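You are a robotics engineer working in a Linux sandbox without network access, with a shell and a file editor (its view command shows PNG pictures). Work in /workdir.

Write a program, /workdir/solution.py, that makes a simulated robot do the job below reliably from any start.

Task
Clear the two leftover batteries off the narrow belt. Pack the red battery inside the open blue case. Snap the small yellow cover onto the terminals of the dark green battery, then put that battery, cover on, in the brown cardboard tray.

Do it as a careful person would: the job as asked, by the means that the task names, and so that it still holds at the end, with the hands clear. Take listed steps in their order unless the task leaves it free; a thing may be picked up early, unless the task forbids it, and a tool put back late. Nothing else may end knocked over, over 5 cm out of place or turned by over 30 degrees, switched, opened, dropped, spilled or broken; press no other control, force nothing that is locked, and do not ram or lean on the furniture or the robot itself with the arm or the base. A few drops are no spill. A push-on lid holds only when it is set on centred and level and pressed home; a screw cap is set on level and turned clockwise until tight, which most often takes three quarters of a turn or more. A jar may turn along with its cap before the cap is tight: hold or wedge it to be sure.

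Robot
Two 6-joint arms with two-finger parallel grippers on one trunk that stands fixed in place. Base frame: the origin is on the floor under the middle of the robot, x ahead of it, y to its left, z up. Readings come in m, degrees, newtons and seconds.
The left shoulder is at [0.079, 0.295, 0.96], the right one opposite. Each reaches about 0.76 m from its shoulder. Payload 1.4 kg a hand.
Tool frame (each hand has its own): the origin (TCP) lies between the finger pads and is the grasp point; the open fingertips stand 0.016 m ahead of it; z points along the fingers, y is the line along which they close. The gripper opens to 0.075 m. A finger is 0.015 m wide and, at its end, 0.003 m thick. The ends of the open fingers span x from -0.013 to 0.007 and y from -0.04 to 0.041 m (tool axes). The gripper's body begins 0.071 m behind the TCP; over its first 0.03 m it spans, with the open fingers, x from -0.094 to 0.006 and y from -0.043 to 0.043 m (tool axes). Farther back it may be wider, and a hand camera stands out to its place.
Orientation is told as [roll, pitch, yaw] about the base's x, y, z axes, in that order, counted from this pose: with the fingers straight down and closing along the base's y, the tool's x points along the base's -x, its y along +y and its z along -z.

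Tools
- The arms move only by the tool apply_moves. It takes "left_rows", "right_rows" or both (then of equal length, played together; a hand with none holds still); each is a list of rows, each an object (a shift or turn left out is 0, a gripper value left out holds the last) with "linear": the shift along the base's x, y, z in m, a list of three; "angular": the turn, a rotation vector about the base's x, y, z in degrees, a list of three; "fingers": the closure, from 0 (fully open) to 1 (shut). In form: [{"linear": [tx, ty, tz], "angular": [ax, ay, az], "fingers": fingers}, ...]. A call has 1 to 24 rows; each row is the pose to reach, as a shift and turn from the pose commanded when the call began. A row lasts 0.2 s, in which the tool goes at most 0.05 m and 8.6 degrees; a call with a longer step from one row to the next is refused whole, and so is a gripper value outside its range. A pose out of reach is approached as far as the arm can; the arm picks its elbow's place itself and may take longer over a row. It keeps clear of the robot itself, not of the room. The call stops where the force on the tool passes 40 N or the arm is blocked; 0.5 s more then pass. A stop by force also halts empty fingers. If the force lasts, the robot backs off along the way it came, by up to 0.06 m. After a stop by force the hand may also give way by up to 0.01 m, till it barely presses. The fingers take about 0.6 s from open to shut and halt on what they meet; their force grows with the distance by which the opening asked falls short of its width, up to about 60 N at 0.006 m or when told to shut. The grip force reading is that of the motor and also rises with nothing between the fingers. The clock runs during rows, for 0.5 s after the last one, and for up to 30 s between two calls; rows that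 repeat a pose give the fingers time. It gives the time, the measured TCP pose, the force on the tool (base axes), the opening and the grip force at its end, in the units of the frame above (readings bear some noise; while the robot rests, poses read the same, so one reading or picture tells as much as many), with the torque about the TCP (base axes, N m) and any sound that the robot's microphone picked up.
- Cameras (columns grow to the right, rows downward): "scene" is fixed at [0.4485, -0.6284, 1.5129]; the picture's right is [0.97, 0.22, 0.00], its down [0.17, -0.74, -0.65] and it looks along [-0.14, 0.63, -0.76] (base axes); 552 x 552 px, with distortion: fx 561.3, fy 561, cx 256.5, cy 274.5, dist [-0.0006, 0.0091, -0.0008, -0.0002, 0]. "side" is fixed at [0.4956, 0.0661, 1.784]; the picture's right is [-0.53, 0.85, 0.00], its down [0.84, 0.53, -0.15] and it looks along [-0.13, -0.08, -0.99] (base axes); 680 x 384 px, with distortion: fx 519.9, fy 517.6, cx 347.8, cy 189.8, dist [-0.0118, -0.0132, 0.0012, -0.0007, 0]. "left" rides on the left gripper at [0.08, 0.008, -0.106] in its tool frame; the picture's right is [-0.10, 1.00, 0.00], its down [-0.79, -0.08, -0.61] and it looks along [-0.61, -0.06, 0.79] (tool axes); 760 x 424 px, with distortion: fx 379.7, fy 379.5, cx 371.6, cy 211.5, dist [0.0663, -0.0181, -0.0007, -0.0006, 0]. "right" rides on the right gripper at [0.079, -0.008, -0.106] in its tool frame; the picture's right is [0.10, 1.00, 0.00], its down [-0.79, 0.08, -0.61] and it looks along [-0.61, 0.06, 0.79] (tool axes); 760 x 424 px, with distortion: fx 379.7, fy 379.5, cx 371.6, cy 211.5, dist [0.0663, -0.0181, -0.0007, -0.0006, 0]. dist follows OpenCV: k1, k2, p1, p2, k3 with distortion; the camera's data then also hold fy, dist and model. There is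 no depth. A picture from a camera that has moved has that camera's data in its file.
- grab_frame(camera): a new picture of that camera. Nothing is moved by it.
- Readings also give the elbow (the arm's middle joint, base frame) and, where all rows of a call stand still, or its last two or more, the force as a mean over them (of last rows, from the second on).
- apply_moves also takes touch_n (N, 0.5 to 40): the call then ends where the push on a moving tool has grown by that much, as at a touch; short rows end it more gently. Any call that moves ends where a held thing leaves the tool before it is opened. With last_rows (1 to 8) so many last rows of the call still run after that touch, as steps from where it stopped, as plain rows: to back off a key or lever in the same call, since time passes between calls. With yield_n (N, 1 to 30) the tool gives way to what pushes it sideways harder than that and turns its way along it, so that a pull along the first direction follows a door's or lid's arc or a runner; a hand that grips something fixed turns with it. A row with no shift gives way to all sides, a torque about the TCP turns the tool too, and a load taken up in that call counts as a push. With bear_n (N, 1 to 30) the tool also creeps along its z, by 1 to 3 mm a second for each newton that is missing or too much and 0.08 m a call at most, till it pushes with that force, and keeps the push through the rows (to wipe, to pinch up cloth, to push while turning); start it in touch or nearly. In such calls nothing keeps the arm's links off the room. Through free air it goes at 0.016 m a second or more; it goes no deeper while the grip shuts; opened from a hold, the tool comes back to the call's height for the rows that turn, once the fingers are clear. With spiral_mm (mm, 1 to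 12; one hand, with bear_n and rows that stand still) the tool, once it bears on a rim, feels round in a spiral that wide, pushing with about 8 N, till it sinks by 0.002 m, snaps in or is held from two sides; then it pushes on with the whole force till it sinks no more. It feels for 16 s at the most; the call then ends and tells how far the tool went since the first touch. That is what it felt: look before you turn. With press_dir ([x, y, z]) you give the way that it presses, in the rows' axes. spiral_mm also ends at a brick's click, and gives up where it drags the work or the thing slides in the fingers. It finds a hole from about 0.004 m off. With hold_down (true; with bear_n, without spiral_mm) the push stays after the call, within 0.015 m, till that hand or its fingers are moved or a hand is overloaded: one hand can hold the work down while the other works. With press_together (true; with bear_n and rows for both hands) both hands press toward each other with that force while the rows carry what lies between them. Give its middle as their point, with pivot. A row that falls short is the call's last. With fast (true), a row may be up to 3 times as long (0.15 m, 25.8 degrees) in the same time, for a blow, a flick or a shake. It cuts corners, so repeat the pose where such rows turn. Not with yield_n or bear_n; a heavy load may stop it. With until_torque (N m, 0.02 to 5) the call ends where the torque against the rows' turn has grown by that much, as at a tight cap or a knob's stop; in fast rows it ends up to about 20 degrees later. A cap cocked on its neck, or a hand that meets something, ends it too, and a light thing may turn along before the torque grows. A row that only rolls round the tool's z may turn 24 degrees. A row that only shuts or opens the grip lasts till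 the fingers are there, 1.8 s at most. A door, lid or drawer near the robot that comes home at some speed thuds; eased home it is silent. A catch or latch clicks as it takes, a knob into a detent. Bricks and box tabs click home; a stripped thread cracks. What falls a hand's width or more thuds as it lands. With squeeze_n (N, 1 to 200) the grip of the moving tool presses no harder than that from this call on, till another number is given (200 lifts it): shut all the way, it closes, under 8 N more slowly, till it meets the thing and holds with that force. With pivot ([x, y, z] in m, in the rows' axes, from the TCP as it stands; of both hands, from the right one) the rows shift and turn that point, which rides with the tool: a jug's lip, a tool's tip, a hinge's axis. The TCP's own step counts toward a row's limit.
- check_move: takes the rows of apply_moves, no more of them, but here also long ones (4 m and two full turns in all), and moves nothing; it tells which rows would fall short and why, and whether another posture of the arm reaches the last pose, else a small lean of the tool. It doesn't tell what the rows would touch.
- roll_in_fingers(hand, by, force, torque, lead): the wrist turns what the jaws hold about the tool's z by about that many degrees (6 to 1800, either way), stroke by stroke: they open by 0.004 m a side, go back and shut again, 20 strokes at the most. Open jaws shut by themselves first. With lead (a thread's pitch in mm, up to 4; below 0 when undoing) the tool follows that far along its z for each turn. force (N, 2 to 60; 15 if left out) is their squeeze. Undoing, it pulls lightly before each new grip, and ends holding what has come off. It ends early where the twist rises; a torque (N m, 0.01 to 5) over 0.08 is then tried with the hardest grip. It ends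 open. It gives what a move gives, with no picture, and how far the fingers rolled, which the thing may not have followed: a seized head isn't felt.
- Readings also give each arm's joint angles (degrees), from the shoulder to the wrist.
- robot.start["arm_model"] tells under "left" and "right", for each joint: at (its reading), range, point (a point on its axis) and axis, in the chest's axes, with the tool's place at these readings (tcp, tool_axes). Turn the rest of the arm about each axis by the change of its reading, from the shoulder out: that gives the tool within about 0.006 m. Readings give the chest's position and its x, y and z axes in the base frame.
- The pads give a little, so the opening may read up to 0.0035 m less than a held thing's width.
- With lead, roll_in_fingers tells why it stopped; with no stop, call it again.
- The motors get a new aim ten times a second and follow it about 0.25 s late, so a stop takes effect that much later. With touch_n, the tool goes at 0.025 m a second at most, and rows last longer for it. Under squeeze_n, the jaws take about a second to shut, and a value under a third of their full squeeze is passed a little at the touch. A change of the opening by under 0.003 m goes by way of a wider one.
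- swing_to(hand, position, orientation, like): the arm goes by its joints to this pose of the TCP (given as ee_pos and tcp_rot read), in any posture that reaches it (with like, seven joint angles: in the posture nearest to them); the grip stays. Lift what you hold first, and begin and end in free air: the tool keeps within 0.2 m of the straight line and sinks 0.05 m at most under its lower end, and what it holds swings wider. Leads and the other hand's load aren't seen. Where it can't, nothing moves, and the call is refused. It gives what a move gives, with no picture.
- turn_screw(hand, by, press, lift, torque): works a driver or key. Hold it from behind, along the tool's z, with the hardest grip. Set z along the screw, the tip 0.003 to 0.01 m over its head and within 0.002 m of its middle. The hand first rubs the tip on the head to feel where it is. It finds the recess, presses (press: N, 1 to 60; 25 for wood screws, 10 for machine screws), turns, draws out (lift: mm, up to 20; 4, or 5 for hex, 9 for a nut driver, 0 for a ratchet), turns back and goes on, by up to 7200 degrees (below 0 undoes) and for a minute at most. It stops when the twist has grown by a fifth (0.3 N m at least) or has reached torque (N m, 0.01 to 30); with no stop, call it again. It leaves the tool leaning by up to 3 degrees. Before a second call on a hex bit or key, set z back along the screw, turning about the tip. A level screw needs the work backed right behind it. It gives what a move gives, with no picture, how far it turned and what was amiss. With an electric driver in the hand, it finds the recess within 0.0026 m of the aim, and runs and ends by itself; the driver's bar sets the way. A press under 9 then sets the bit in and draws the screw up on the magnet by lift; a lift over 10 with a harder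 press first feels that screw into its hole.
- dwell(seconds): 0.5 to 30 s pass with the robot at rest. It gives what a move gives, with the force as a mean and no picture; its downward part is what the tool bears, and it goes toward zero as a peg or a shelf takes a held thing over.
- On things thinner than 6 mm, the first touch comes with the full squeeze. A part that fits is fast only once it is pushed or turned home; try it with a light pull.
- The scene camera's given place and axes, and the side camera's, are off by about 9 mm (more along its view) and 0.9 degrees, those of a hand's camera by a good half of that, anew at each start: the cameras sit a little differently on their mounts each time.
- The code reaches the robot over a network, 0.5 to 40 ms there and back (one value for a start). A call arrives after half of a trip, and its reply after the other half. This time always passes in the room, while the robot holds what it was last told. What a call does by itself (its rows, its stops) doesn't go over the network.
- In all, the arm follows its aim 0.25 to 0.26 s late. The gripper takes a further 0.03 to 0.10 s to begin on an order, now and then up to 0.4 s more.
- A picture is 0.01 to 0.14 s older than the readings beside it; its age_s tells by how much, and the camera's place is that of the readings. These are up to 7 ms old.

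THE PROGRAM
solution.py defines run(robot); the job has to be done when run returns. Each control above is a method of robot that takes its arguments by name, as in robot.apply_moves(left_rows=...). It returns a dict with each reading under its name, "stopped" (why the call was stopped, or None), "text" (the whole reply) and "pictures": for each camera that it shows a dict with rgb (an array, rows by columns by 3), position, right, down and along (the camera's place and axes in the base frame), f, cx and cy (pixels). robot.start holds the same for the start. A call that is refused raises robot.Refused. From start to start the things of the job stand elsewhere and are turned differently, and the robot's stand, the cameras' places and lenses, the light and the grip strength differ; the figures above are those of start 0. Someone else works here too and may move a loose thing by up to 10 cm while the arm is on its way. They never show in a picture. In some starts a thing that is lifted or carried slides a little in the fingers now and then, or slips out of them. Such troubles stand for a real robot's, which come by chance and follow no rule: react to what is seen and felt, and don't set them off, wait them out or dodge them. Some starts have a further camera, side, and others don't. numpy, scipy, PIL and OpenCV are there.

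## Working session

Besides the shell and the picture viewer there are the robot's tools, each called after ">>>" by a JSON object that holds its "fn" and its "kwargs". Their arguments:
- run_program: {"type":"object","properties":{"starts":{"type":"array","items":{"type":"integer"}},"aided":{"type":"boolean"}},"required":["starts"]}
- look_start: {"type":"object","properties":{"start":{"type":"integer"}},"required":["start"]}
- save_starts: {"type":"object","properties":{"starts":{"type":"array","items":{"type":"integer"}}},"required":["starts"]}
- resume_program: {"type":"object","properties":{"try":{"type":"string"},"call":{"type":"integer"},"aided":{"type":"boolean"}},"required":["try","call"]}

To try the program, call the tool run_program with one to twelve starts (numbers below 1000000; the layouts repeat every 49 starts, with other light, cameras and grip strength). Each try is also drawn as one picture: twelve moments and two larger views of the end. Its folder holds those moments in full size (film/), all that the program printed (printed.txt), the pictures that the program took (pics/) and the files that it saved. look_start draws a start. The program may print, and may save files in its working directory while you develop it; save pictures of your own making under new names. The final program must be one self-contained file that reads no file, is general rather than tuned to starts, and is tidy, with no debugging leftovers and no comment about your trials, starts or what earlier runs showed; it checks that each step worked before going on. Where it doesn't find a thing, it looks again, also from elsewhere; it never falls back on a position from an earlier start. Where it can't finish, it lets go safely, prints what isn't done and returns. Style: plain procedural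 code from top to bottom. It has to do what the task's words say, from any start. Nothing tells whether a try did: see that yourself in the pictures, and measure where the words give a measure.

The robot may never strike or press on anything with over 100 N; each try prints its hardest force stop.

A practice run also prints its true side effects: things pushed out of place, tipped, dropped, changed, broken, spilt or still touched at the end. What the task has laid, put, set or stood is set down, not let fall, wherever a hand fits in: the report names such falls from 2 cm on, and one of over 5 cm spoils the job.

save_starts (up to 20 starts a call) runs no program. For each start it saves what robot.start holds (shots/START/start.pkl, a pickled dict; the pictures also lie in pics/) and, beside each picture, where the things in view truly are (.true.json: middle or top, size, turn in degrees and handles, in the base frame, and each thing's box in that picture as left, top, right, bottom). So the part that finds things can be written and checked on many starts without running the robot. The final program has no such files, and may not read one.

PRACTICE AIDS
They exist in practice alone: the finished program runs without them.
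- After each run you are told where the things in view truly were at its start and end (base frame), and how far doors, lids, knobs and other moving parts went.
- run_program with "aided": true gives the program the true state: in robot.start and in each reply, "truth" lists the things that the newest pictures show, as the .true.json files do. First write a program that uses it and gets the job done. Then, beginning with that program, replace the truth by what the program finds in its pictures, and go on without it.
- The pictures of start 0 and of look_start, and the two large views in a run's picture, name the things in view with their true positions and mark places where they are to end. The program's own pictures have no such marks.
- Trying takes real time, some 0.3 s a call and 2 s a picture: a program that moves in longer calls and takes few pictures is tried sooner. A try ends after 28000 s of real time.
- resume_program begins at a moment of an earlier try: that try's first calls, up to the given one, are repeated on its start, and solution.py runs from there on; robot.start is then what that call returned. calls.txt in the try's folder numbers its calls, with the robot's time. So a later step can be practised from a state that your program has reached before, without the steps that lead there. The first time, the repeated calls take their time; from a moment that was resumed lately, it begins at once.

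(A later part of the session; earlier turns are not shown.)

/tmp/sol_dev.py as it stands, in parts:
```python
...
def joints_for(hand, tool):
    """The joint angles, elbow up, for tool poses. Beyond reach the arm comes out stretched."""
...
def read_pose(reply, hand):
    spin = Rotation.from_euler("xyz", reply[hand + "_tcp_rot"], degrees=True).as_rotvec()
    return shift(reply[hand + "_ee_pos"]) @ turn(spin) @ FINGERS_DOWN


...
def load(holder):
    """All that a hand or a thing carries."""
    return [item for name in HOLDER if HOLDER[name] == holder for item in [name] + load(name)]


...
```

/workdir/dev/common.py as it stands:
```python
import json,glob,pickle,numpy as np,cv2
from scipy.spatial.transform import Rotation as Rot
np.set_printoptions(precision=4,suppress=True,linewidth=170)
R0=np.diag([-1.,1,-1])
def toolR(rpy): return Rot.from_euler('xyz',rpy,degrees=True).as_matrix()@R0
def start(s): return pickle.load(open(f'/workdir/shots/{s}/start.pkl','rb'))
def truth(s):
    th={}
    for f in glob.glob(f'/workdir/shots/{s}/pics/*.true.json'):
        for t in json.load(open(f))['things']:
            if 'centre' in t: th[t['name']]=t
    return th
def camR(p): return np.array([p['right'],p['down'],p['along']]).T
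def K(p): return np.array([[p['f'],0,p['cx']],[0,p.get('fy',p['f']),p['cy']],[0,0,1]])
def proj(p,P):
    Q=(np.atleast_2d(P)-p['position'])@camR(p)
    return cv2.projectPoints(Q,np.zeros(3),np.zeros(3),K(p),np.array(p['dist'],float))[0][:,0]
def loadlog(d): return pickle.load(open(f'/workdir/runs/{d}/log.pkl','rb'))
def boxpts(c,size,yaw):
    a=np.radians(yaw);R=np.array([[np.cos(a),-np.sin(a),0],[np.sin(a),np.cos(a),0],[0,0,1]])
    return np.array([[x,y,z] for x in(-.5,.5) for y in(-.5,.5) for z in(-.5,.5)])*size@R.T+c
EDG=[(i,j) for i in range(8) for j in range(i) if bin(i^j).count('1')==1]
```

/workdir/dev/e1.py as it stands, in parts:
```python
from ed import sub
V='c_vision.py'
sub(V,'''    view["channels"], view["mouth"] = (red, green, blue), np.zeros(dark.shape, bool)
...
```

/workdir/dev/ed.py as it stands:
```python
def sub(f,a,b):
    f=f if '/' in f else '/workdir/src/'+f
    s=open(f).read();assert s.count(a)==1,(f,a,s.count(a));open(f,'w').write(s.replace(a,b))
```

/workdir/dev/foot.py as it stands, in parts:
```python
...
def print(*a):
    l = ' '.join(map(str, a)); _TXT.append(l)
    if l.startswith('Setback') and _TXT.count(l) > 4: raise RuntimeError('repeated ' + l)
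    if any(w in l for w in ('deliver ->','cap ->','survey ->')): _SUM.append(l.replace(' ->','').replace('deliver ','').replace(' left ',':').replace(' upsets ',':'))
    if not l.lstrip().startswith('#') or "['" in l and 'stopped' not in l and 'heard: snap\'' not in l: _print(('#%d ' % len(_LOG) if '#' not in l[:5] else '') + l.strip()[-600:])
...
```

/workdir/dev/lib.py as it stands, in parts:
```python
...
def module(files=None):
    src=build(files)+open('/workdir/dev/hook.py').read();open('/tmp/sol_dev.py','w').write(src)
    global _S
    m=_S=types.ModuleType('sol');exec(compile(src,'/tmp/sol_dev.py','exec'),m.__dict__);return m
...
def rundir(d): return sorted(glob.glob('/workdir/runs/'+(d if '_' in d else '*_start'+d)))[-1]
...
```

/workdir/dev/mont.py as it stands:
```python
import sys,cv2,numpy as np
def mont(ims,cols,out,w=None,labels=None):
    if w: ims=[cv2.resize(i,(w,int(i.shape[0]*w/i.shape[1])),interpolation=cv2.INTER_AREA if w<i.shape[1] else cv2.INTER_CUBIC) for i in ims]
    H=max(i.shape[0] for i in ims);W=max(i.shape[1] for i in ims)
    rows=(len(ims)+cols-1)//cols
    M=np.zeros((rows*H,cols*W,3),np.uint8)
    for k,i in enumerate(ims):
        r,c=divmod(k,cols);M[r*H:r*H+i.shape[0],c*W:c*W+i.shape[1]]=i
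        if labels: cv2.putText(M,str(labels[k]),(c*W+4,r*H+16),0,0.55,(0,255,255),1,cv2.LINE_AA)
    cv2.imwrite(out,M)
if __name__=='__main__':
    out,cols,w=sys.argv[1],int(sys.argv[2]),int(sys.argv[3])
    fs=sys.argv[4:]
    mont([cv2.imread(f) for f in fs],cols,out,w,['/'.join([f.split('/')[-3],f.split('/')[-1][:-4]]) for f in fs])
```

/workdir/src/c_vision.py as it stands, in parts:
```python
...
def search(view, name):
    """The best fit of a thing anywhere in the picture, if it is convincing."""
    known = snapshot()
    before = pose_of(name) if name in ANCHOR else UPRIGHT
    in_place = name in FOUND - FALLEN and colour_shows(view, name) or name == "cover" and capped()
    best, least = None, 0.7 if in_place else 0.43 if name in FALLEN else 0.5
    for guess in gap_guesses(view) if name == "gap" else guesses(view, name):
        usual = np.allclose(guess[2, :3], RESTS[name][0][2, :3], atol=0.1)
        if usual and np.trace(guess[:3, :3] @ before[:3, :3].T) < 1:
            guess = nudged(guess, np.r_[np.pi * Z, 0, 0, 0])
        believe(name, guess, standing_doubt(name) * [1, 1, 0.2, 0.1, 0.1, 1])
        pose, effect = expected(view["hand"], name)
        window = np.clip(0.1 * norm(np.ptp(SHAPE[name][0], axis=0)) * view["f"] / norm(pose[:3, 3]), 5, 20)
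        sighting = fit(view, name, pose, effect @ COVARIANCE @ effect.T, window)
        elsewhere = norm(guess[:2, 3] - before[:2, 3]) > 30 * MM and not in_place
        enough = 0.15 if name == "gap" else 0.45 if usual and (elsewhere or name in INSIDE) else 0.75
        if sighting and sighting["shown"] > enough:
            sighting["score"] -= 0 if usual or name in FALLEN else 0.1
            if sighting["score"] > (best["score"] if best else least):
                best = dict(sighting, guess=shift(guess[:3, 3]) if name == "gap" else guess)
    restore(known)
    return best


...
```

```bash
cd /workdir; cat src/f_job.py; cat dev/mk.py dev/hook.py dev/foot.py dev/drop.py dev/x5.py dev/ed.py
```

```text
# ---------------------------------------------------------------- looking about

def look(robot, hand):
    return examine(hand, robot.grab_frame(camera=hand)["pictures"][hand])


def look_at(robot, point, swing=0.0):
    """Look at a point of the belt, from a side that is swung this far off the arm's direction."""
    hand = max(HANDS, key=lambda hand: len(load(hand)) + SHOULDER[hand][1] * point[1])
    heading = np.arctan2(point[1] - SHOULDER[hand][1], point[0] - SHOULDER[hand][0]) + swing
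    place = np.r_[point[:2], BELT_Z + 0.155] - 0.11 * turn(Z, heading)[:3, 0]
    if joint_room(within_reach(hand, hand_at(place, heading))) >= 0:
        travel(robot, hand, hand_at(place, heading))
        if not load(hand):
            set_fingers(robot, hand, FULL_OPENING)
        look(robot, hand)


def survey(robot):
    """Look along the belt with both hands, taking little for granted."""
    FOUND.clear()
    UPSETS.clear()
    for hand in HANDS:
        loosen((hand, "offset"), ARM_DOUBT["offset"])
    for y in (-0.08, -0.28, 0.26, 0.06):
        look_at(robot, (belt_middle(), y))


def find(robot, *names):
    """Look for things that are not found: first where they were, then all along the belt."""
    for name in names:
        views = [(pose_of(name)[:2, 3], swing) for swing in (0, 50, -50)] if name in ANCHOR else []
        for x, swing in [(0.48, 0), (0.58, 30), (0.42, -30), (0.68, 0)]:
            views += [((x, y), swing) for y in (0.35, 0.2, 0.05, -0.05, -0.2, -0.38)]
        for point, swing in views:
            if name not in FOUND:
                look_at(robot, point, swing * DEG)
        if name not in FOUND:
            raise Setback(f"the {WORDS[name]} is nowhere to be seen")


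def check(robot, hand, *names):
    """Look at things that should be right in front of the hand; returns whether none of them is gone."""
    view = look(robot, hand)
    FOUND.difference_update(name for name in set(names) - view["seen"] if not hidden(view, name))
    return FOUND.issuperset(names)


def confirm(robot, hand, name):
    """Look at a thing that the hand has just left. Unless it shows there, it has to be found again."""
    FOUND.difference_update({name, *load(name)} - look(robot, hand)["seen"])


def is_over(hand, goal):
    miss = difference(goal, tool_pose(hand))
    return norm(miss[3:5]) < 9 * MM and norm(miss[:3]) < 9 * DEG


def at_home(name):
    """Whether a battery is known to lie on the floor of its container."""
    if not FOUND.issuperset([name, HOME[name]]) or HOLDER[name]:
        return False
    corners = corners_of(name)
    half, floor = INSIDE[HOME[name]]
    within = abs(carried(inv(pose_of(HOME[name])), corners)[:, :2]) < half + 3 * MM
    return within.all() and corners[:, 2].min() < BELT_Z + floor + 5 * MM


# ---------------------------------------------------------------- taking and leaving

def grasp(robot, name, ways, goals):
    """Take hold of a thing in a way that suits one of its goals; returns the hand."""
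    planned = pose_of(name)
    for _ in range(5):
        cost, hand, grip, width = best_grip(name, ways, *goals())
        if cost == np.inf:
            raise Setback(f"no hand gets at the {WORDS[name]}")
        hover = raised(pose_of(name) @ grip, 40 * MM)
        if is_over(hand, hover) and abs(tool_pose(hand)[2, 3] - hover[2, 3]) < 15 * MM:
            break
        travel(robot, hand, hover)
        if not check(robot, hand, name) or norm(difference(pose_of(name), planned)[3:]) > 25 * MM:
            raise Setback(f"the {WORDS[name]} is not where it was")
    else:
        raise Setback(f"the {hand} hand does not settle over the {WORDS[name]}")
    by_rib, tall = ways is rib_grips, abs(pose_of(name)[2, 2]) > 0.9
    set_fingers(robot, hand, 9 * MM if by_rib else width + GAPE)
    for height in np.multiply((19, 10) if by_rib else (26, 0) if tall else (16, 0), MM):
        lower_to(robot, hand, raised(pose_of(name) @ grip, height), 1.2 * MM + height / 20)
        if not check(robot, hand, name) and height or not is_over(hand, pose_of(name) @ grip):
            raise Setback(f"the {WORDS[name]} has moved")
    if by_rib:
        lower_to(robot, hand, raised(pose_of(name) @ grip, 8 * MM), MM)
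        touch_down(robot, hand, pose_of(name) @ grip)
    set_fingers(robot, hand, 0)
    if not max(width - 4 * MM, 0.8 * MM) < ARM[hand]["opening"] < 1.05 * width + 2 * MM:
        set_fingers(robot, hand, max(width, ARM[hand]["opening"]) + GAPE)
        FOUND.discard(name)
        raise Setback(f"the fingers have missed the {WORDS[name]}")
    held = inv(tool_pose(hand)) @ pose_of(name)
    across = held[:3, :3] @ np.rint(held[1, :3])
    held = nudged(held, np.r_[np.cross(across, Y), -held[1, 3] * Y])
    believe(name, tool_pose(hand) @ held, spread(0.6, 1, 1, 0.4), hand)
    press(robot, hand, 0)
    return hand


def feel_load(hand):
    if ARM[hand]["opening"] < 0.8 * MM:
        raise Setback(f"the {WORDS[load(hand)[0]]} has slipped out")


def bearing(hand, name, pose):
    """The tool's pose at which the held thing has this one."""
    return pose @ inv(pose_of(name)) @ tool_pose(hand)


def carry(robot, hand, name, goals, landmark):
    """Lift a held thing and bring it over the best of its goals, which may go by a landmark; returns that goal."""
    lift(robot, hand, 22 * MM)
    feel_load(hand)
    look(robot, hand)
    looked = False
    for _ in range(6):
        find(robot, landmark)
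        goal = best_goal(hand, name, *goals(), free_space(*{landmark} - set(INSIDE)))
        on_belt = goal[2, 3] < resting(name, goal, BELT_Z + MM)[2, 3]
        height = 20 * MM if on_belt else HOVER[landmark]
        if looked and is_over(hand, bearing(hand, name, goal)):
            return goal
        travel(robot, hand, bearing(hand, name, raised(goal, height)))
        feel_load(hand)
        looked = check(robot, hand, *[] if on_belt else [landmark])
    raise Setback(f"the {WORDS[landmark]} is never where it was")


def put(robot, hand, name, goals, landmark):
    """Set a held thing down at one of its goals, draw back and see where it stands."""
    goal = carry(robot, hand, name, goals, landmark)
    lower_to(robot, hand, bearing(hand, name, raised(goal, 12 * MM)), 2.5 * MM)
    look(robot, hand)
    lower_to(robot, hand, bearing(hand, name, raised(goal, 5 * MM)), 2 * MM)
    touch_down(robot, hand, bearing(hand, name, goal))
    feel_load(hand)
    if landmark in INSIDE and pose_of(name)[2, 3] - goal[2, 3] > 16 * MM:
        raise Setback(f"something is in the way of the {WORDS[name]}")
    press(robot, hand, 0)
    set_fingers(robot, hand, ARM[hand]["opening"] + LET_GO[name])
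    believe(name, nudged(goal, difference(pose_of(name), goal) * [0, 0, 1, 1, 1, 0]), spread(1, 3, 2, 0.7))
    FALLEN.discard(name)
    lift(robot, hand, 45 * MM)
    confirm(robot, hand, name)


def move(robot, name, goals, landmark):
    """Bring a thing to one of its goals or, where no hand reaches both ends well, a stage nearer."""
    direct = best_grip(name, body_grips, *goals())[0]
    if direct > DETOUR + goals()[1].min() + 1:
        poses, costs = belt_spots(name, levelled(name))
        stages = cheapest(poses, DETOUR + costs + onward_cost(name, poses, *goals()))
        if best_grip(name, body_grips, *stages)[0] < direct:
            goals, landmark = lambda: stages, name
    put(robot, grasp(robot, name, body_grips, goals), name, goals, landmark)


def set_right(robot, name):
    """Turn a toppled thing back onto its usual side, on the belt."""
    for _ in range(3):
        if not toppled(name):
            return
        spots = belt_spots(name, levelled(name, RESTS[name][0][2, :3], SAFE_LEAN[name]))
        move(robot, name, lambda: spots, name)
        FOUND.discard(name)
        find(robot, name)


def snap_on(robot):
    """Take the cover by its rib and press it onto the green battery till it snaps."""
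    def goals():
        return seats(pose_of("green")), np.full(2, np.inf if toppled("green") else 0)

    def seat():
        return min(goals()[0], key=lambda pose: norm(difference(pose, pose_of("cover"))))
    hand = grasp(robot, "cover", rib_grips, goals)
    offsets = [0, 1.8 * MM, -1.8 * MM]      # along the cover, where the camera judges least well
    for _ in range(6):
        if snapped() or not offsets:
            break
        carry(robot, hand, "cover", goals, "green")
        for height in (20 * MM, 10 * MM):
            lower_to(robot, hand, bearing(hand, "cover", raised(seat(), height)), 1.5 * MM)
            if not check(robot, hand, "green") or not is_over(hand, bearing(hand, "cover", seat())):
                break
        else:
            home = bearing(hand, "cover", seat() @ shift(offsets.pop(0) * X))
            lower_to(robot, hand, raised(home, 5 * MM), 0.7 * MM)
            touch_down(robot, hand, home)
            for force in (4, 8, 0):
                press(robot, hand, force)
            loosen("green", spread(0.5, 3, 2, 0))
    if not snapped():
        raise Setback("the cover does not snap on")
    set_fingers(robot, hand, 32 * MM)
    believe("cover", seat(), spread(2, 3, 0.7, 0.5), "green")
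    lift(robot, hand, 25 * MM)
    confirm(robot, hand, "green")


# ---------------------------------------------------------------- the job

def deliver(robot, name):
    """One go at putting a battery in its container. One that has fallen in is laid down afresh, if it can be."""
    fallen = name in FALLEN
    if at_home(name) or name == "red":
        FALLEN.discard(name)
    if fallen and name == "red":
        set_right(robot, name)
    move(robot, name, lambda: berths(name, levelled(name)), HOME[name])


def cap(robot, name):
    """One go at capping the battery, or at setting things out for that."""
    for part in (name, "cover"):
        if toppled(part):
            return set_right(robot, part)
    here = capping_cost(pose_of(name), HOLDER["cover"])[0]
    if here > 3 and not load(name):
        poses, costs = belt_spots(name, UPRIGHT)
        poses, costs = cheapest(poses, costs + capping_cost(poses, name))
        if costs[0] + 2.5 < here:
            costs += np.minimum(onward_cost(name, poses, *berths(name, UPRIGHT)), DETOUR)
            return move(robot, name, lambda: (poses, costs), name)
    snap_on(robot)


def free_hands(robot):
    """Draw back after a setback, and set down on the belt whatever is still held."""
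    take_readings(robot.dwell(seconds=0.5))
    for hand in HANDS:
        for name in load(hand)[:1]:
            if ARM[hand]["opening"] < 0.8 * MM:
                believe(name, resting(name, pose_of(name), BELT_Z), standing_doubt(name))
                FOUND.difference_update([name] + load(name))
                FALLEN.add(name)
        if tool_pose(hand)[2, 3] < BELT_Z + 0.11:
            press(robot, hand, 0)
            lift(robot, hand, 10 * MM if load(hand) else 45 * MM)
        if ARM[hand]["stopped"]:
            renew_aim(robot, hand)
        for name in load(hand)[:1]:
            put(robot, hand, name, lambda: belt_spots(name, levelled(name)), name)


def undone():
    """The steps that are still to do, in their order."""
    steps = [(at_home("red") and "red" not in FALLEN, deliver, "red", "the red battery is not packed in the case"),
             (capped() and "cover" in FOUND, cap, "green", "the cover is not on the green battery"),
             (at_home("green") and "green" not in FALLEN, deliver, "green", "the green battery is not in the tray")]
    return [step for done, *step in steps if not done]


def run(robot):
    begin(robot.start)
    for hand in HANDS:
        examine(hand, robot.start["pictures"][hand])
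    surveyed, troubled = False, False
    for _ in range(20):
        try:
            if troubled:
                free_hands(robot)
            troubled = False
            if len(UPSETS) > 2 or not surveyed:
                survey(robot)
                surveyed = True
            find(robot, *SHAPE)
            if not undone():
                break
            step, name, _ = undone()[0]
            step(robot, name)
            UPSETS.clear()
        except (Setback, robot.Refused) as setback:
            print("Setback:", setback)
            UPSETS.append(setback)
            troubled = True
    for _ in range(3):
        try:
            if troubled:
                free_hands(robot)
            for hand in HANDS:
                park(robot, hand)
            break
        except (Setback, robot.Refused) as setback:
            print("Setback:", setback)
            troubled = True
    for _, _, words in undone():
        print("Not done:", words)
import sys,glob
src=''.join(open(f).read() for f in sorted(glob.glob('/workdir/src/[a-z]_*.py')))
for f in sys.argv[1:]: src+=open(f).read()
open('/workdir/solution.py','w').write(src.rstrip()+'\n');compile(src,'s','exec');print(src.count('\n'),'lines')
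import dis,builtins,types
g={};code=compile(src,'s','exec');exec(code,g);used=set()
def walk(c):
    for i in dis.get_instructions(c):
        if i.opname in('LOAD_GLOBAL','LOAD_NAME'):
            used.add(i.argval)
            if i.argval not in g and not hasattr(builtins,i.argval): print('UNDEFINED',i.argval,c.co_name)
    for k in c.co_consts:
        if isinstance(k,types.CodeType): walk(k)
walk(code);print('unused',[n for n in g if n not in used and n[:2]!='__' and n!='run'])


# ==== development hooks ====
_NOTE = {}
class _Lim(float):
    __array_ufunc__ = None
    def __lt__(s, o): _NOTE['s'] = float(o); return float(s) < float(o)
_fuse = fuse
def fuse(hand, name, sighting, limit):
    ok = _fuse(hand, name, sighting, _Lim(limit))
    _NOTE[name] = '%.0f/%.0f s%.0f%s' % (sighting['score'] * 100, sighting['shown'] * 100, _NOTE.get('s', -9), ' NEW' if limit > 1e9 else ' REFUSED' if not ok else '*' if 'guess' in sighting else '')
    return ok
_forget = forget
def forget(key, doubt):
    if key[1:] == ('play',): _NOTE.clear(); _NOTE['loose'] = doubt[0] > 0.05 * DEG
    _forget(key, doubt)
def _line(v):
    return ('LOOSE ' if _NOTE['loose'] else '') + ' '.join('%s %s' % (n[:3], _NOTE.get(n, 'colour')) for n in SHAPE if n in _NOTE or n in v['seen'])


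# ==== development logging ====
import pickle as _pk, time as _tm, traceback as _tb
np.set_printoptions(precision=1, suppress=True, linewidth=200)
_MAXPICS = 85; _LOG = []; _TXT = []; _SUM = []; _print = print
def print(*a):
    l = ' '.join(map(str, a)); _TXT.append(l)
    if l.startswith('Setback') and _TXT.count(l) > 4: raise RuntimeError('repeated ' + l)
    if any(w in l for w in ('deliver ->','cap ->','survey ->')): _SUM.append(l.replace(' ->','').replace('deliver ','').replace(' left ',':').replace(' upsets ',':'))
    if not l.lstrip().startswith('#') or "['" in l and 'stopped' not in l and 'heard: snap\'' not in l: _print(('#%d ' % len(_LOG) if '#' not in l[:5] else '') + l.strip()[-600:])
class _Tap:
    def __init__(s, r): s.r = r; s.start = r.start; s.Refused = r.Refused; s.truth = {}; s.last = r.start
    def __getattr__(s, n):
        def f(**k):
            if sum(x[0] == 'grab_frame' for x in _LOG) > _MAXPICS: raise RuntimeError('picture budget')
            o = getattr(s.r, n)(**k)
            if n == 'grab_frame':
                s.truth = {t['name']: t for t in o.get('truth') or [] if 'centre' in t}
                _LOG.append((n, k, dict(o, pictures={c: {a: b for a, b in p.items() if a != 'rgb'} for c, p in o['pictures'].items()}), _pk.dumps((snapshot(), ARM, FOUND, np.int16(CLUTTER), CLICKS, FALLEN))))
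            else:
                s.last = o; _LOG.append((n, k, dict(o), {h: ARM[h]['aim'].copy() for h in ARM}))
                extra = [l for l in o['text'].split('\n') if not l.startswith(('left_', 'right_', 'time', 'chest', 'right joints allow', 'left joints allow'))]
                if extra: print('   #%d' % len(_LOG), extra)
            return o
        return f
_examine = examine
def examine(hand, picture):
    c0 = tool_pose(hand); v = _examine(hand, picture)
    print('   #%d' % len(_LOG), hand[0], difference(tool_pose(hand), c0)[3:] * 1e3, _line(v))
    return v
_N={'cover':'terminal cover','green':'used battery','red':'block battery','case':'battery case','tray':'shipping tray'}
def _p(T): return '(%.3f %.3f %.3f h%.0f t%.0f)'%(*T[:3,3],np.degrees(np.arctan2(-T[0,1],T[1,1])),-np.degrees(np.arcsin(T[2,0])))
def _wrap(n,before=None,after=None):
    g=globals()[n]
    def f(*a,**k):
        if before: print('#%d'%len(_LOG),n,before(*a,**k))
        r=g(*a,**k)
        if after: print('#%d'%len(_LOG),n,'->',after(r,*a,**k))
        return r
    globals()[n]=f
_wrap('best_grip',after=lambda r,name,*a:'%s %.1f %s w%.0f %s'%(name,r[0],r[1],r[3]*1e3,_p(pose_of(name)@r[2])))
_wrap('best_goal',after=lambda r,hand,name,*a:_p(bearing(hand,name,r)))
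_m=lambda r,robot,hand,goal,*a:'%s tilt %.1f lag %.1f Fz %s'%(difference(tool_pose(hand),goal)[3:]*1e3,norm(difference(tool_pose(hand),goal)[:3])/DEG,(ARM[hand]['aim']-ARM[hand]['joints'])[1]/DEG,robot.last[hand+'_ft_force'][2])
_wrap('lower_to',after=_m);_wrap('touch_down',after=_m)
_wrap('grasp',after=lambda r,robot,name,*a:'opening %.1f'%(ARM[r]['opening']*1e3))
_wrap('deliver',after=lambda r,robot,name:'%s left %d'%(name,len(undone())));_wrap('cap',after=lambda r,*a:'left %d'%len(undone()));_wrap('survey',after=lambda r,*a:'upsets %d'%len(UPSETS))
_run = run
def run(robot):
    t = _tm.process_time()
    try: _run(_Tap(robot))
    except Exception as e: print(' < '.join('%s:%d' % (f.name, f.lineno) for f in _tb.extract_tb(e.__traceback__)[::-1] if f.name != 'f'), repr(e))
    _print(*_SUM, '| calls', len(_LOG), 'pics', sum(x[0] == 'grab_frame' for x in _LOG), 'cpu %.0f' % (_tm.process_time() - t))
    if 'offline' not in robot.start: _pk.dump((dict(robot.start), _LOG), open('log.pkl', 'wb'))
    open('trace.txt', 'w').write('\n'.join(_TXT) + '\n')


# ==== development: self-inflicted drops and shifted beliefs ====
_travel = travel; _undone = undone
def undone(): return [s for s in _undone() if not (_SKIPRED and s[1] == 'red')]
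def travel(robot, hand, goal):
    what = '+'.join(load(hand))
    if _DROPS and _DROPS[0][0] == what:
        _, part, height, tilt = _DROPS.pop(0); start = tool_pose(hand)
        mid = nudged(start, part * difference(goal, start))
        if height: mid = raised(mid, start[2, 3] + height * MM - mid[2, 3])
        _travel(robot, hand, mid @ turn(X, tilt * DEG))
        print('DROP', what)
        play(robot, hand, [{'fingers': float(1 - (ARM[hand]['opening'] + (16 if tilt else 6) * MM) / FULL_OPENING)}] * 4)
        set_fingers(robot, hand, 0)
        feel_load(hand)
    _travel(robot, hand, goal)
_cap = cap
def cap(robot, name):
    if _DROPS and _DROPS[0][0] == 'green':
        spots = belt_spots(name, UPRIGHT)
        return move(robot, name, lambda: spots, name)
    _cap(robot, name)
_MAXPICS = 130; _SKIPRED = True; _DROPS = [('green', 0.0, 0, 30), ('cover', 0.3, 70, -25), ('green+cover', 0.3, 0, 25)]
def sub(f,a,b):
    f=f if '/' in f else '/workdir/src/'+f
    s=open(f).read();assert s.count(a)==1,(f,a,s.count(a));open(f,'w').write(s.replace(a,b))
```

```bash
cd /workdir/dev; ls ../runs | tail -12; cat tr.py; echo; cat tt.py; echo; cat v.py; echo; cat t9.py
```

```text
021_start1
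021_start4
021_start6
021_start8
022_start1
022_start4
022_start6
022_start8
023_start1
023_start2
023_start6
023_start8
import sys,glob,re
d=sys.argv[1];d=sorted(glob.glob('/workdir/runs/'+(d if '_' in d else '*_start'+d)))[-1];a,b=int(sys.argv[2]),int(sys.argv[3]);k=0
print('==',d[14:])
for l in open(d+'/trace.txt'):
    m=re.match(r'\s*#(\d+)',l);k=int(m[1]) if m else k
    l=re.sub(r' (gap|tra|cas) \d+/\d+ s-?\d+(?!\d| NEW| REF|\*)','',l.rstrip()) if len(sys.argv)<5 else l.rstrip()
    if a<=k<=b: print(re.sub(' +',' ',l)[:200])

# truth vs belief over a run: tt.py RUN name [a b]
from lib import *
S=module();name=sys.argv[2];TN={v:k for k,v in NAMES.items()}[name];last=None
P=list(pictures(sys.argv[1]))
for (k,c,p,rep,state),nx in zip(P,P[1:]):
    t=[t for t in rep['truth'] if t['name']==TN]
    if len(sys.argv)>3 and not int(sys.argv[3])<=k<=int(sys.argv[4]): continue
    setstate(S,state);v=S.examine(c,p())
    if t and name in S.ANCHOR:
        T=S.pose_of(name);l='%s yaw %s tilt %s'%(t[0]['centre'],t[0]['yaw'],t[0]['tilt'])
        print(k,c[0],l if l!=last else '=','| believed',(T[:3,3]*1e3).round(),T[:3,2].round(2),'up',T[2,:3].round(1),S._NOTE.get(name,'colour' if name in v['seen'] else '-'),S.HOLDER[name] or '');last=l

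# v.py RUN n1 n2 ... : overlays; c12/g12/r12 zooms
from lib import *
import os
if os.path.exists('/workdir/dev/m.png'): os.remove('/workdir/dev/m.png')
S=module();want=sys.argv[2:];ims={};N=dict(c='cover',g='green',r='red')
for k,c,p,rep,state in pictures(sys.argv[1]):
    ws=[w for w in want if w.lstrip('cgrt')==str(k)]
    if not ws or c not in S.HANDS: continue
    setstate(S,state);p=p();v=S.examine(c,p);print(k,c,line(v))
    for w in ws:
        if w[0]=='t': ims[w]=overlay(S,v,p['rgb'],3)[240:690,900:1350]
        else: ims[w]=zoom(S,v,p['rgb'],N[w[0]],out=370) if w[0] in N else overlay(S,v,p['rgb'])
want=[w for w in want if ims.get(w) is not None]
mont([ims[w] for w in want],min(len(want),1520//ims[want[0]].shape[1]),'/workdir/dev/m.png',None,want)

# search for a toppled thing in logged aided runs: t9.py GLOB name [mask]
from lib import *
import os
S=module();ims=[];lab=[];name=sys.argv[2];TN={v:k for k,v in NAMES.items()}[name];fit=S.fit;log=[]
def f(view,n,start,*a):
    s=fit(view,n,start,*a)
    if n==name: log.append('%s%d/%d'%('xyz'[abs((view['camera']@start)[2,:3]).argmax()],*((s['score']*100,s['shown']*100) if s else (0,0))))
    return s
S.fit=f
for d in sorted(glob.glob('/workdir/runs/'+sys.argv[1])):
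    d=os.path.basename(d);P=list(pictures(d));n=0
    for k,c,p,rep,state in P:
        t=[t for t in rep['truth'] if t['name']==TN]
        if not t or t[0]['tilt']<8 or n>=3: continue
        n+=1
        if n==1: print(d,t[0]['centre'],t[0]['yaw'])
        setstate(S,state);S.FOUND.discard(name);S.FALLEN.add(name);p=p();log.clear();v=S.examine(c,p);print('  ',k,*log,S._NOTE.get(name),(S.pose_of(name)[:3,3]*1e3).round(),S.pose_of(name)[:3,2].round(2))
        if name not in v['seen']: S.believe(name,S.shift(t[0]['centre']),np.zeros(6))
        rgb=p['rgb'].copy()
        if len(sys.argv)>3: rgb[v['colour'][name]]=(255,0,0)
        im=zoom(S,v,rgb,name,r=None,out=250)
        if im is not None: ims.append(im);lab.append(d[9:]+':%d'%k)
mont(ims,6,'m.png',None,lab)
```

```bash
cd /workdir/dev; python3 tr.py 023_start2 40 100 | cut -c1-200; python3 tt.py 023_start2 green 40 100
```

```text
== 023_start2
#41 lower_to -> [-1.5 0.3 -3.6] tilt 0.5 lag 0.7 Fz 1.1
 #42 l [0.2 0.2 0. ] gre 87/100 s2
#46 lower_to -> [-0.2 -0.9 -0.1] tilt 1.0 lag 0.4 Fz 1.9
 #47 l [-0. -0.4 0.2] gre 84/100 s2
#49 grasp -> opening 16.5
 #51 l [-0.3 0.1 -0.3] gre 98/55 s1
#51 best_goal -> (0.489 0.125 0.753 h-116 t25)
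 #53 l [ 0.2 -0.3 -0.4] gre 63/55 s0 cov 76/65 s1 red colour
#53 best_goal -> (0.489 0.124 0.753 h-116 t26)
#57 lower_to -> [ 1.2 -0.1 1.7] tilt 0.5 lag 1.0 Fz 0.2
 #58 l [ 0.1 0.3 -0.1] gre 65/55 s0 red colour
#59 lower_to -> [-1.4 1. 1.1] tilt 0.3 lag 0.6 Fz 0.3
#66 touch_down -> [ 1.4 0.3 -0.6] tilt 0.4 lag 1.5 Fz 3.4
 #70 l [ 1.9 -1.4 0.1] gre 95/100 s2
 #73 l [-0.5 -0.3 -0. ] cas 55/48 s17* gre 55/100 s1 NEW red 76/100 s1
#73 best_grip -> green 8.3 left w25 (0.499 0.125 0.753 h63 t-35)
#73 best_grip -> green 12.3 left w25 (0.498 0.122 0.755 h-117 t10)
#73 best_grip -> green 8.3 left w25 (0.499 0.125 0.753 h63 t-35)
 #75 l [-1. 1.4 -4.4] LOOSE gre 74/100 s5 NEW
#75 best_grip -> green 11.0 left w17 (0.492 0.129 0.754 h64 t-35)
#78 lower_to -> [-1.1 0.5 1.3] tilt 0.2 lag -0.3 Fz 1.0
 #79 l [1.7 0.1 3.1] gre 90/100 s1 red 45/24 s2
#84 lower_to -> [ 0.3 0.1 -0.2] tilt 0.2 lag 0.8 Fz 1.9
 #85 l [-0. 0.1 -0.2] gre 71/100 s1 red 64/22 s0
#87 grasp -> opening 16.5
 #89 l [ 0. -0.1 0.1] gre 94/50 s1 red colour
#89 best_goal -> (0.558 0.118 0.765 h18 t55)
 #91 l [-0.3 0.5 -0.2] gre 87/51 s5
#91 best_goal -> (0.561 0.119 0.765 h18 t51)
#95 lower_to -> [0.1 0.3 0.6] tilt 3.7 lag 0.7 Fz 1.4
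 #96 l [0.1 0.1 0.3] gre 89/51 s0
#98 lower_to -> [-0.3 0.8 0.3] tilt 3.0 lag 0.7 Fz 1.9
42 l [0.595, 0.106, 0.748] yaw 158.0 tilt 90 | believed [588.  97. 748.] [1.   0.08 0.  ] up [-1. -0.  0.] 87/100 s2 
47 l = | believed [588.  97. 748.] [1.   0.08 0.01] up [-1. -0.  0.] 84/100 s2 
51 l [0.591, 0.106, 0.767] yaw -23.0 tilt 91 | believed [587.  97. 766.] [ 1.    0.08 -0.03] up [-1.  0. -0.] 98/55 s1 left
53 l [0.493, 0.131, 0.771] yaw -8.0 tilt 90 | believed [485. 121. 771.] [-0.44 -0.9  -0.01] up [-1. -0. -0.] 63/55 s0 left
58 l [0.496, 0.131, 0.762] yaw 102.0 tilt 90 | believed [488. 120. 761.] [-0.44 -0.9  -0.  ] up [-1.  0. -0.] 65/55 s0 left
70 l [0.496, 0.131, 0.748] yaw -116.0 tilt 90 | believed [491. 120. 748.] [-0.46 -0.89 -0.  ] up [-1.  0. -0.] 95/100 s2 
73 l = | believed [497. 120. 743.] [ 0.46  0.89 -0.  ] up [ 0.  1. -0.] 55/100 s1 NEW 
75 l = | believed [490. 125. 748.] [ 0.44  0.9  -0.  ] up [-1. -0. -0.] 74/100 s5 NEW 
79 l = | believed [491. 124. 748.] [ 0.44  0.9  -0.  ] up [-1. -0. -0.] 90/100 s1 
85 l = | believed [491. 124. 748.] [ 0.44  0.9  -0.  ] up [-1. -0. -0.] 71/100 s1 
89 l [0.494, 0.13, 0.767] yaw -9.0 tilt 90 | believed [489. 124. 766.] [ 0.44  0.9  -0.01] up [-1.  0. -0.] 94/50 s1 left
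91 l [0.567, 0.131, 0.773] yaw -163.0 tilt 174 | believed [560. 120. 779.] [-0.03 -0.1   0.99] up [0.1 0.1 1. ] 87/51 s5 left
96 l [0.572, 0.131, 0.767] yaw -164.0 tilt 176 | believed [565. 120. 773.] [-0.02 -0.06  1.  ] up [0.  0.1 1. ] 89/51 s0 left
```

```bash
cd /workdir/dev; cat lib.py; OMP_NUM_THREADS=1 python3 v.py 023_start2 g70 g73 g75 g79
```

```text
import sys,types,glob,time
from common import *
from mont import mont
def build(files=None):
    return ''.join(open(f).read() for f in sorted(glob.glob('/workdir/src/[a-z]_*.py')) if files is None or f.split('/')[-1][0] in files)
def module(files=None):
    src=build(files)+open('/workdir/dev/hook.py').read();open('/tmp/sol_dev.py','w').write(src)
    global _S
    m=_S=types.ModuleType('sol');exec(compile(src,'/tmp/sol_dev.py','exec'),m.__dict__);return m
NAMES={'terminal cover':'cover','used battery':'green','block battery':'red','battery case':'case','shipping tray':'tray'}
def draw(S,view,im,P):
    for n in S.ANCHOR:
        T=S.expected(view['hand'],n)[0]
        if n!='gap' and T[2,3]>.03:
            for part in S.SHAPE[n]:
                h=cv2.convexHull(S.project(view,S.carried(T,part)).astype(np.float32))[:,0]
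                cv2.polylines(im,[np.array([P(a) for a in h],np.int32)],True,(0,255,0) if n in view['seen'] else (255,0,255),1,cv2.LINE_AA,4)
    return im
def overlay(S,view,rgb,z=1,box=True):
    im=cv2.resize(np.ascontiguousarray(rgb[:,:,::-1]),None,fx=z,fy=z,interpolation=cv2.INTER_CUBIC)
    return draw(S,view,im,lambda a:tuple(int(x) for x in np.clip(((a+.5)*z-.5)*16,-1e6,1e6)))
def line(view): return _S._line(view)
def zoom(S,view,rgb,n,r=None,out=300):
    if n not in S.ANCHOR: return None
    T=S.expected(view['hand'],n)[0];u=S.project(view,T[:3,3])
    if not(0<u[0]<760 and 0<u[1]<424) or T[2,3]<.04: return None
    r=r or (.02 if n=='cover' else .036)*380/T[2,3];z=out/2/r
    A=np.array([[z,0,out/2-z*u[0]],[0,z,out/2-z*u[1]]]);im=cv2.warpAffine(np.ascontiguousarray(rgb[:,:,::-1]),A,(out,out),flags=cv2.INTER_CUBIC)
    return draw(S,view,im,lambda a:tuple(int(x) for x in np.clip((A@np.r_[a,1])*16,-1e6,1e6)))
def rundir(d): return sorted(glob.glob('/workdir/runs/'+(d if '_' in d else '*_start'+d)))[-1]
def pictures(d):
    """yields (call number, camera, picture, reply, state) of a logged run"""
    d=rundir(d);st,L=pickle.load(open(d+'/log.pkl','rb'))
    fs=[f for f in sorted(glob.glob(d+'/pics/*.png'),key=lambda f:int(f.split('/')[-1].split('_')[0])) if not f.split('/')[-1].startswith('000_')]
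    G=[(k+1,x) for k,x in enumerate(L) if x[0]=='grab_frame']
    fs=fs[len(fs)-len(G):]
    for f,(k,x) in zip(fs,G):
        c=x[1]['camera'];assert c in f
        yield k,c,(lambda f=f,x=x,c=c:dict(x[2]['pictures'][c],rgb=cv2.imread(f)[:,:,::-1].copy())),x[2],x[3]
def setstate(S,state):
    known,arm,*more=pickle.loads(state);S.restore(known);S.FOUND.clear();S.FOUND.update(more[0] if more else known[2]);S.CLUTTER[:]=more[1] if more else 0;S.ARM.clear();S.ARM.update(arm);S.CLICKS[:]=more[2] if len(more)>2 else ['snap']*(S.HOLDER.get('cover')=='green')
    S.FALLEN.clear();S.FALLEN.update(more[3] if len(more)>3 else [])
70 left tra 93/54 s0 gap 97/41 s0 gre 95/100 s2
73 left tra 78/26 s1 cas 55/48 s17* gap 100/50 s0 gre 55/100 s1 NEW red 76/100 s1
75 left LOOSE gre 74/100 s5 NEW
79 left gre 90/100 s1 red 45/24 s2
```

View /workdir/dev/m.png

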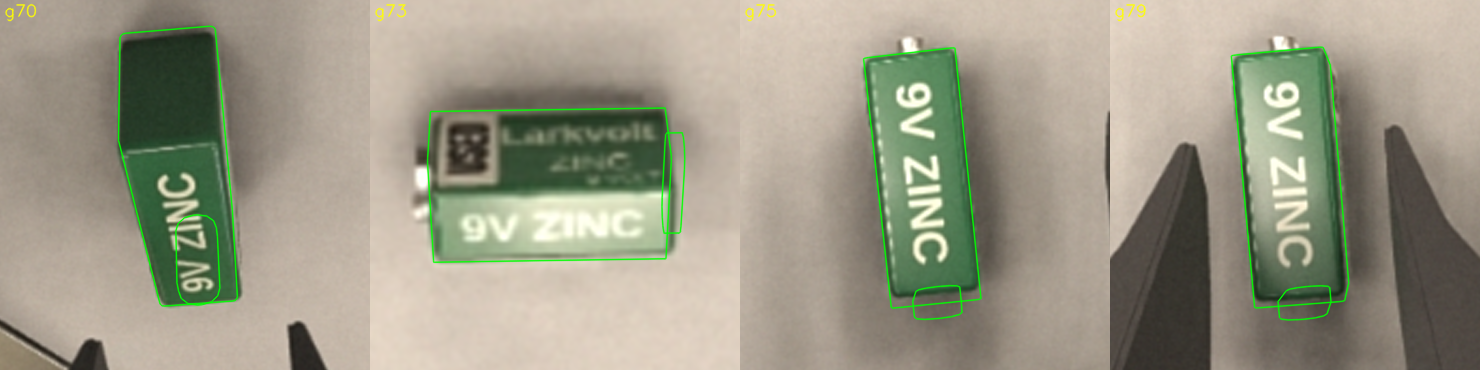

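```bash
cd /workdir/dev; cp -r ../src ../src_backup5; python3 - <<'E'
from ed import sub
sub('c_vision.py','''        if usual and np.trace(guess[:3, :3] @ before[:3, :3].T) < 1:
''','''        lengthwise = 0 if usual else 2
        if (usual or name == "green") and guess[:3, lengthwise] @ before[:3, lengthwise] < 0:
''')
E
python3 tr.py 023_start6 118 260 | cut -c1-160; OMP_NUM_THREADS=1 python3 tt.py 023_start6 cover 125 260
```

```text
== 023_start6
#118 lower_to -> [-1.1 -0. 1.8] tilt 0.2 lag 1.0 Fz 1.6
 #119 l [ 0. 0.4 -0.1] cov 89/100 s5
#121 lower_to -> [-1. 0.5 0.5] tilt 0.7 lag 0.7 Fz 1.6
 #122 l [-0.1 -0.3 0.4] cov 86/100 s3
#125 lower_to -> [-0.3 -0.3 0.9] tilt 0.5 lag 0.7 Fz 1.8
#131 touch_down -> [-0.2 0.3 -0.1] tilt 1.0 lag 1.6 Fz 3.6
#133 grasp -> opening 1.6
 #135 l [ 0.3 0.6 -0.4] cov 77/56 s3
#135 best_goal -> (0.499 0.153 0.802 h-36 t34)
DROP cover
 #137 ['heard: thud']
Setback: the cover has slipped out
 #142 r [0.6 0.1 0.3] cov 80/100 s0 NEW red 73/100 s1
#142 best_grip -> cover 3.8 left w12 (0.529 0.006 0.752 h-61 t25)
#142 best_grip -> cover 3.8 left w12 (0.529 0.006 0.752 h-61 t25)
 #145 l [ 0.6 -1.4 -0.9] LOOSE cov 90/100 s4 NEW red 76/53 s0
#145 best_grip -> cover 3.8 left w14 (0.530 0.008 0.753 h-60 t25)
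#149 lower_to -> [ 0.4 -0.7 1.4] tilt 0.6 lag 1.0 Fz 0.4
 #150 l [-0.1 0.1 0.6] cov 89/100 s4 red 66/69 s0
#154 lower_to -> [ 0.2 -0.7 -0.1] tilt 0.4 lag 0.7 Fz 0.5
 #155 l [0.3 0.6 0.3] cov 46/100 s3 red 70/100 s0
#157 grasp -> opening 12.8
 #159 l [-0.2 0.4 -0.4] cov 61/54 s10 red 69/82 s1
#159 best_goal -> (0.549 -0.053 0.751 h-106 t17)
 #161 l [-1.1 -0.4 -0.7] cov 77/53 s3 red colour
#161 best_goal -> (0.549 -0.053 0.752 h-105 t18)
#163 lower_to -> [-1.4 0.5 1.6] tilt 0.5 lag 0.9 Fz 2.7
 #164 l [-0.2 -0.2 0. ] cov 79/53 s2 red colour
#166 lower_to -> [-0.6 -1. 1.6] tilt 1.0 lag 0.9 Fz 2.6
#173 touch_down -> [ 0.3 -0.6 1.5] tilt 1.6 lag 1.7 Fz 4.0
 #177 l [ 0.7 0.9 -1.8] LOOSE cov 89/100 s3 NEW
 #180 r [-0.3 -0. -0.8] gre 77/100 s0 cov 79/100 s0 NEW red 88/36 s0
#180 cap -> left 2
#180 best_grip -> green 8.4 left w17 (0.502 0.151 0.772 h-36 t20)
#180 best_grip -> green 8.4 left w17 (0.502 0.151 0.772 h-36 t20)
 #183 l [-0.3 -0. 2.2] gre 95/100 s8 cov 75/94 s2 red 53/41 s0
#183 best_grip -> green 7.7 left w17 (0.502 0.151 0.772 h-36 t20)
#187 lower_to -> [-1.1 -0.4 0.7] tilt 0.8 lag 0.6 Fz 1.4
 #188 l [-0.4 -0.2 -0.3] gre 70/100 s1 red colour
#192 lower_to -> [-0.8 0.4 -1.8] tilt 0.3 lag 1.0 Fz 1.0
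 #193 l [ 0.3 -0. 0.2] gre 58/100 s0 red 63/22 s0
#195 grasp -> opening 16.3
 #197 l [-0.2 -0.2 -0. ] gre 68/45 s1 cov 78/100 s1 red 61/32 s0
#197 best_goal -> (0.450 -0.030 0.770 h-0 t20)
 #199 l [0.3 0.5 0.2] gre 81/52 s0 red 62/100 s1
#199 best_goal -> (0.450 -0.030 0.771 h-0 t19)
#202 lower_to -> [-1.2 -0.4 -0.6] tilt 0.3 lag 0.8 Fz 0.2
 #203 l [0. 0.1 0.1] gre 83/52 s0 red 59/100 s1
#205 lower_to -> [-0.6 0.9 -0.4] tilt 0.3 lag 0.7 Fz 0.8
#212 touch_down -> [ 2.4 -1.8 -2.3] tilt 0.4 lag 1.6 Fz 3.1
 #216 l [ 0.5 -0. 0.1] gre 95/100 s3 cov 88/57 s0 red 56/100 s0
#216 cap -> left 2
#216 best_grip -> cover 5.5 right w3 (0.563 -0.065 0.757 h67 t20)
 #219 r [-0.4 -2.2 0.1] gre 92/100 s11 cov 94/100 s3 red 93/71 s0
#219 best_grip -> cover inf left w3 (0.562 -0.067 0.755 h-113 t-30)
Setback: no hand gets at the cover
#222 best_grip -> cover inf left w3 (0.562 -0.067 0.755 h-113 t-30)
Setback: no hand gets at the cover
#225 best_grip -> cover inf left w3 (0.562 -0.067 0.755 h-113 t-30)
Setback: no hand gets at the cover
 #228 r [-2.2 -3. 0.6] cas 56/63 s-0 NEW gap 92/29 s-0 NEW gre 71/97 s0 NEW cov 79/100 s0 NEW
 #230 r [0.3 2.3 0.1] tra 88/69 s0 NEW gre 79/95 s0 cov 79/100 s0 red 85/83 s0 NEW
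 #234 l [-2.8 -6.8 0.2] cov 78/100 s1 red 80/93 s1
 #236 l [ 4.4 2.1 -1.4] gre 68/100 s1 red 77/100 s1
#236 survey -> upsets 0
#236 best_grip -> cover 5.7 right w3 (0.562 -0.069 0.757 h67 t20)
 #239 r [ 0.5 -0.1 0.5] gre 84/100 s4 cov 93/100 s2 red 92/78 s2
#239 best_grip -> cover 6.1 right w3 (0.564 -0.068 0.757 h67 t20)
#241 lower_to -> [ 2.1 1.6 11. ] tilt 1.0 lag 1.7 Fz 1.7
 #242 r [-0.1 0.5 0.1] gre 84/99 s1 cov 94/100 s2 red 80/49 s1
#242 lower_to -> [ 2.4 2.2 20. ] tilt 0.9 lag 1.7 Fz 1.7
 #243 r [-0.2 -0.1 -0. ] gre 85/99 s0 cov 93/100 s1 red 88/49 s1
#243 lower_to -> [ 2.4 2.3 22. ] tilt 0.8 lag 1.7 Fz 1.7
#254 touch_down -> [-5.3 -1.6 6.4] tilt 1.8 lag 3.0 Fz 4.1
Setback: the fingers have missed the cover
135 l [0.469, -0.099, 0.762] yaw -91.0 tilt 1 | believed [480. -96. 763.] [0.01 0.03 1.  ] up [ 0. -0.  1.] 77/56 s3 left
142 r [0.52, 0.0, 0.741] yaw -60.0 tilt 0 | believed [531.   3. 742.] [ 0.88  0.48 -0.  ] up [ 0.  1. -0.] 80/100 s0 NEW 
145 l = | believed [532.   5. 741.] [-0.    0.01  1.  ] up [-0.  0.  1.] 90/100 s4 NEW 
150 l = | believed [531.   5. 741.] [-0.    0.01  1.  ] up [0. 0. 1.] 89/100 s4 
155 l = | believed [531.   5. 741.] [-0.01  0.01  1.  ] up [ 0. -0.  1.] 46/100 s3 
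159 l [0.521, 0.0, 0.763] yaw -61.0 tilt 1 | believed [533.   4. 764.] [-0.   -0.01  1.  ] up [-0.  0.  1.] 61/54 s10 left
161 l [0.543, -0.061, 0.762] yaw -107.0 tilt 47 | believed [554. -58. 763.] [-0.7   0.19  0.69] up [-0.   0.7  0.7] 77/53 s3 left
164 l [0.543, -0.063, 0.757] yaw -108.0 tilt 48 | believed [554. -60. 757.] [-0.71  0.2   0.68] up [-0.   0.7  0.7] 79/53 s2 left
177 l [0.552, -0.067, 0.741] yaw -113.0 tilt 0 | believed [563. -63. 741.] [0. 0. 1.] up [0. 0. 1.] 89/100 s3 NEW 
180 r = | believed [563. -64. 741.] [-0. -0.  1.] up [-0. -0.  1.] 79/100 s0 NEW 
183 l = | believed [563. -64. 741.] [0. 0. 1.] up [ 0. -0.  1.] 75/94 s2 
188 l = | believed [563. -64. 741.] [0. 0. 1.] up [ 0. -0.  1.] - 
193 l = | believed [563. -64. 741.] [0. 0. 1.] up [ 0. -0.  1.] - 
197 l = | believed [563. -64. 741.] [0. 0. 1.] up [0. 0. 1.] 78/100 s1 
199 l = | believed [563. -64. 741.] [0. 0. 1.] up [0. 0. 1.] - 
203 l = | believed [563. -64. 741.] [0. 0. 1.] up [0. 0. 1.] - 
216 l = | believed [563. -64. 741.] [0. 0. 1.] up [0. 0. 1.] 88/57 s0 
219 r = | believed [564. -64. 741.] [-0. -0.  1.] up [-0.  0.  1.] 94/100 s3 
228 r = | believed [560. -70. 741.] [0. 0. 1.] up [ 0. -0.  1.] 79/100 s0 NEW 
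230 r = | believed [558. -66. 741.] [ 0. -0.  1.] up [-0. -0.  1.] 79/100 s0 
234 l = | believed [560. -67. 741.] [-0.  0.  1.] up [0. 0. 1.] 78/100 s1 
236 l = | believed [563. -68. 741.] [-0.  0.  1.] up [0. 0. 1.] - 
239 r = | believed [565. -66. 741.] [-0. -0.  1.] up [-0.  0.  1.] 93/100 s2 
242 r = | believed [564. -67. 741.] [-0.   -0.01  1.  ] up [-0.  0.  1.] 94/100 s2 
243 r = | believed [564. -67. 741.] [-0.   -0.01  1.  ] up [-0. -0.  1.] 93/100 s1 
```

```bash
cd /workdir/dev; cat > t12.py <<'E'
from lib import *
S=module();np.set_printoptions(precision=2,suppress=True,linewidth=200)
st,L=pickle.load(open(rundir(sys.argv[1])+'/log.pkl','rb'));h=sys.argv[2]
for k,x in enumerate(L,1):
    if int(sys.argv[3])<=k<=int(sys.argv[4]) and x[0]!='grab_frame':
        j=S.joints_for(h,S.read_pose(x[2],h));print(k,x[0],len(x[1].get(h+'_rows',[])),j/S.DEG,(x[3][h]-j)/S.DEG,x[2][h+'_ee_pos'],x[2][h+'_ft_force'],[l for l in x[2]['text'].split('\n') if not l.startswith(('left_','right_','time','chest','right joints allow','left joints allow'))])
E
python3 t12.py 023_start6 right 237 256
```

```text
237 apply_moves 0 [-12.17   4.28  10.53 -12.33  -1.11   6.96] [-0.34 -0.48  0.37  0.36  0.08  0.59] [0.2907, -0.3585, 0.9806] [3.0, -0.4, 1.0] []
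238 apply_moves 18 [ 24.02  70.78 -54.59 -28.21  12.72  36.67] [-36.53 -66.98  65.5   16.24 -13.75 -29.12] [0.5462, -0.0713, 0.7922] [-5.7, -1.5, 0.1] []
240 apply_moves 3 [ 23.99  70.64 -53.76 -29.43  12.85  36.89] [-0.15 -0.2   0.98 -0.58  0.14  0.31] [0.548, -0.0705, 0.7899] [-3.1, -1.6, 0.0] []
241 apply_moves 3 [ 23.98  71.96 -54.69 -30.25  12.66  36.16] [-0.13 -1.51  1.91  0.24  0.34  1.05] [0.5512, -0.0694, 0.7826] [-2.1, -1.5, 1.7] []
244 apply_moves 2 [ 23.86  72.56 -55.13 -29.94  12.78  36.16] [-0.14  1.11 -1.08  0.42  0.01 -0.05] [0.5504, -0.0705, 0.7791] [-4.0, -1.1, 1.0] []
245 apply_moves 2 [ 23.88  74.13 -57.74 -28.27  12.79  36.16] [-0.21 -0.3   1.52 -1.04  0.05  0.14] [0.55, -0.0705, 0.7766] [-11.7, -4.7, 0.8] []
246 apply_moves 3 [ 23.77  74.55 -56.98 -27.96  12.77  36.24] [-0.16 -0.58  0.76 -1.15  0.11  0.21] [0.5449, -0.074, 0.7692] [5.9, 3.5, -0.6] []
247 apply_moves 2 [ 23.68  74.31 -56.25 -28.6   12.75  36.2 ] [-0.14 -0.06  0.03  0.12  0.18  0.35] [0.5454, -0.0747, 0.7681] [1.3, 0.9, 0.3] []
248 apply_moves 2 [ 23.73  74.48 -56.51 -28.49  12.75  36.25] [-0.2   0.12  0.29 -0.39  0.16  0.25] [0.5454, -0.0742, 0.7678] [-3.5, -1.0, 2.0] []
249 apply_moves 3 [ 23.83  74.81 -55.58 -29.12  12.77  36.26] [-0.22  0.03 -0.64 -0.2   0.11  0.08] [0.5425, -0.0745, 0.7607] [-3.8, -1.6, 1.4] []
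250 apply_moves 3 [ 23.78  76.05 -58.12 -27.91  12.82  36.2 ] [-0.05 -0.34  1.81 -0.42 -0.15  0.06] [0.5447, -0.0738, 0.7609] [-3.4, -0.8, 0.7] []
251 apply_moves 3 [ 23.79  75.5  -56.85 -28.69  12.73  36.18] [ 0.07  0.39  0.54 -0.99 -0.1  -0.09] [0.5442, -0.0742, 0.7602] [-8.9, -3.8, 3.9] []
252 apply_moves 3 [ 23.81  76.18 -58.28 -27.81  12.75  36.18] [-0.03  1.1   0.36  0.04 -0.03  0.02] [0.5445, -0.0738, 0.7604] [1.1, -0.2, 3.4] []
253 apply_moves 2 [ 23.79  75.57 -57.04 -28.57  12.73  36.17] [ 0.06  1.89 -0.88 -0.63 -0.04 -0.11] [0.5443, -0.0741, 0.7604] [0.8, 1.0, 3.8] []
254 apply_moves 2 [ 23.84  74.18 -54.14 -30.5   12.68  36.16] [-0.03  3.23 -3.94  2.83 -0.02  0.03] [0.5437, -0.0741, 0.76] [-3.1, -1.0, 4.1] []
255 apply_moves 3 [ 23.8   74.81 -55.47 -30.07  12.3   36.23] [-0.01  2.38 -1.17  1.78  0.25 -0.04] [0.5464, -0.0745, 0.7603] [3.2, 1.9, 5.3] []
256 apply_moves 3 [ 23.8   74.85 -54.23 -30.17  12.38  36.23] [-0.    2.33 -2.41  1.89  0.17 -0.04] [0.5412, -0.0766, 0.7543] [-5.7, -2.3, 2.4] []
```

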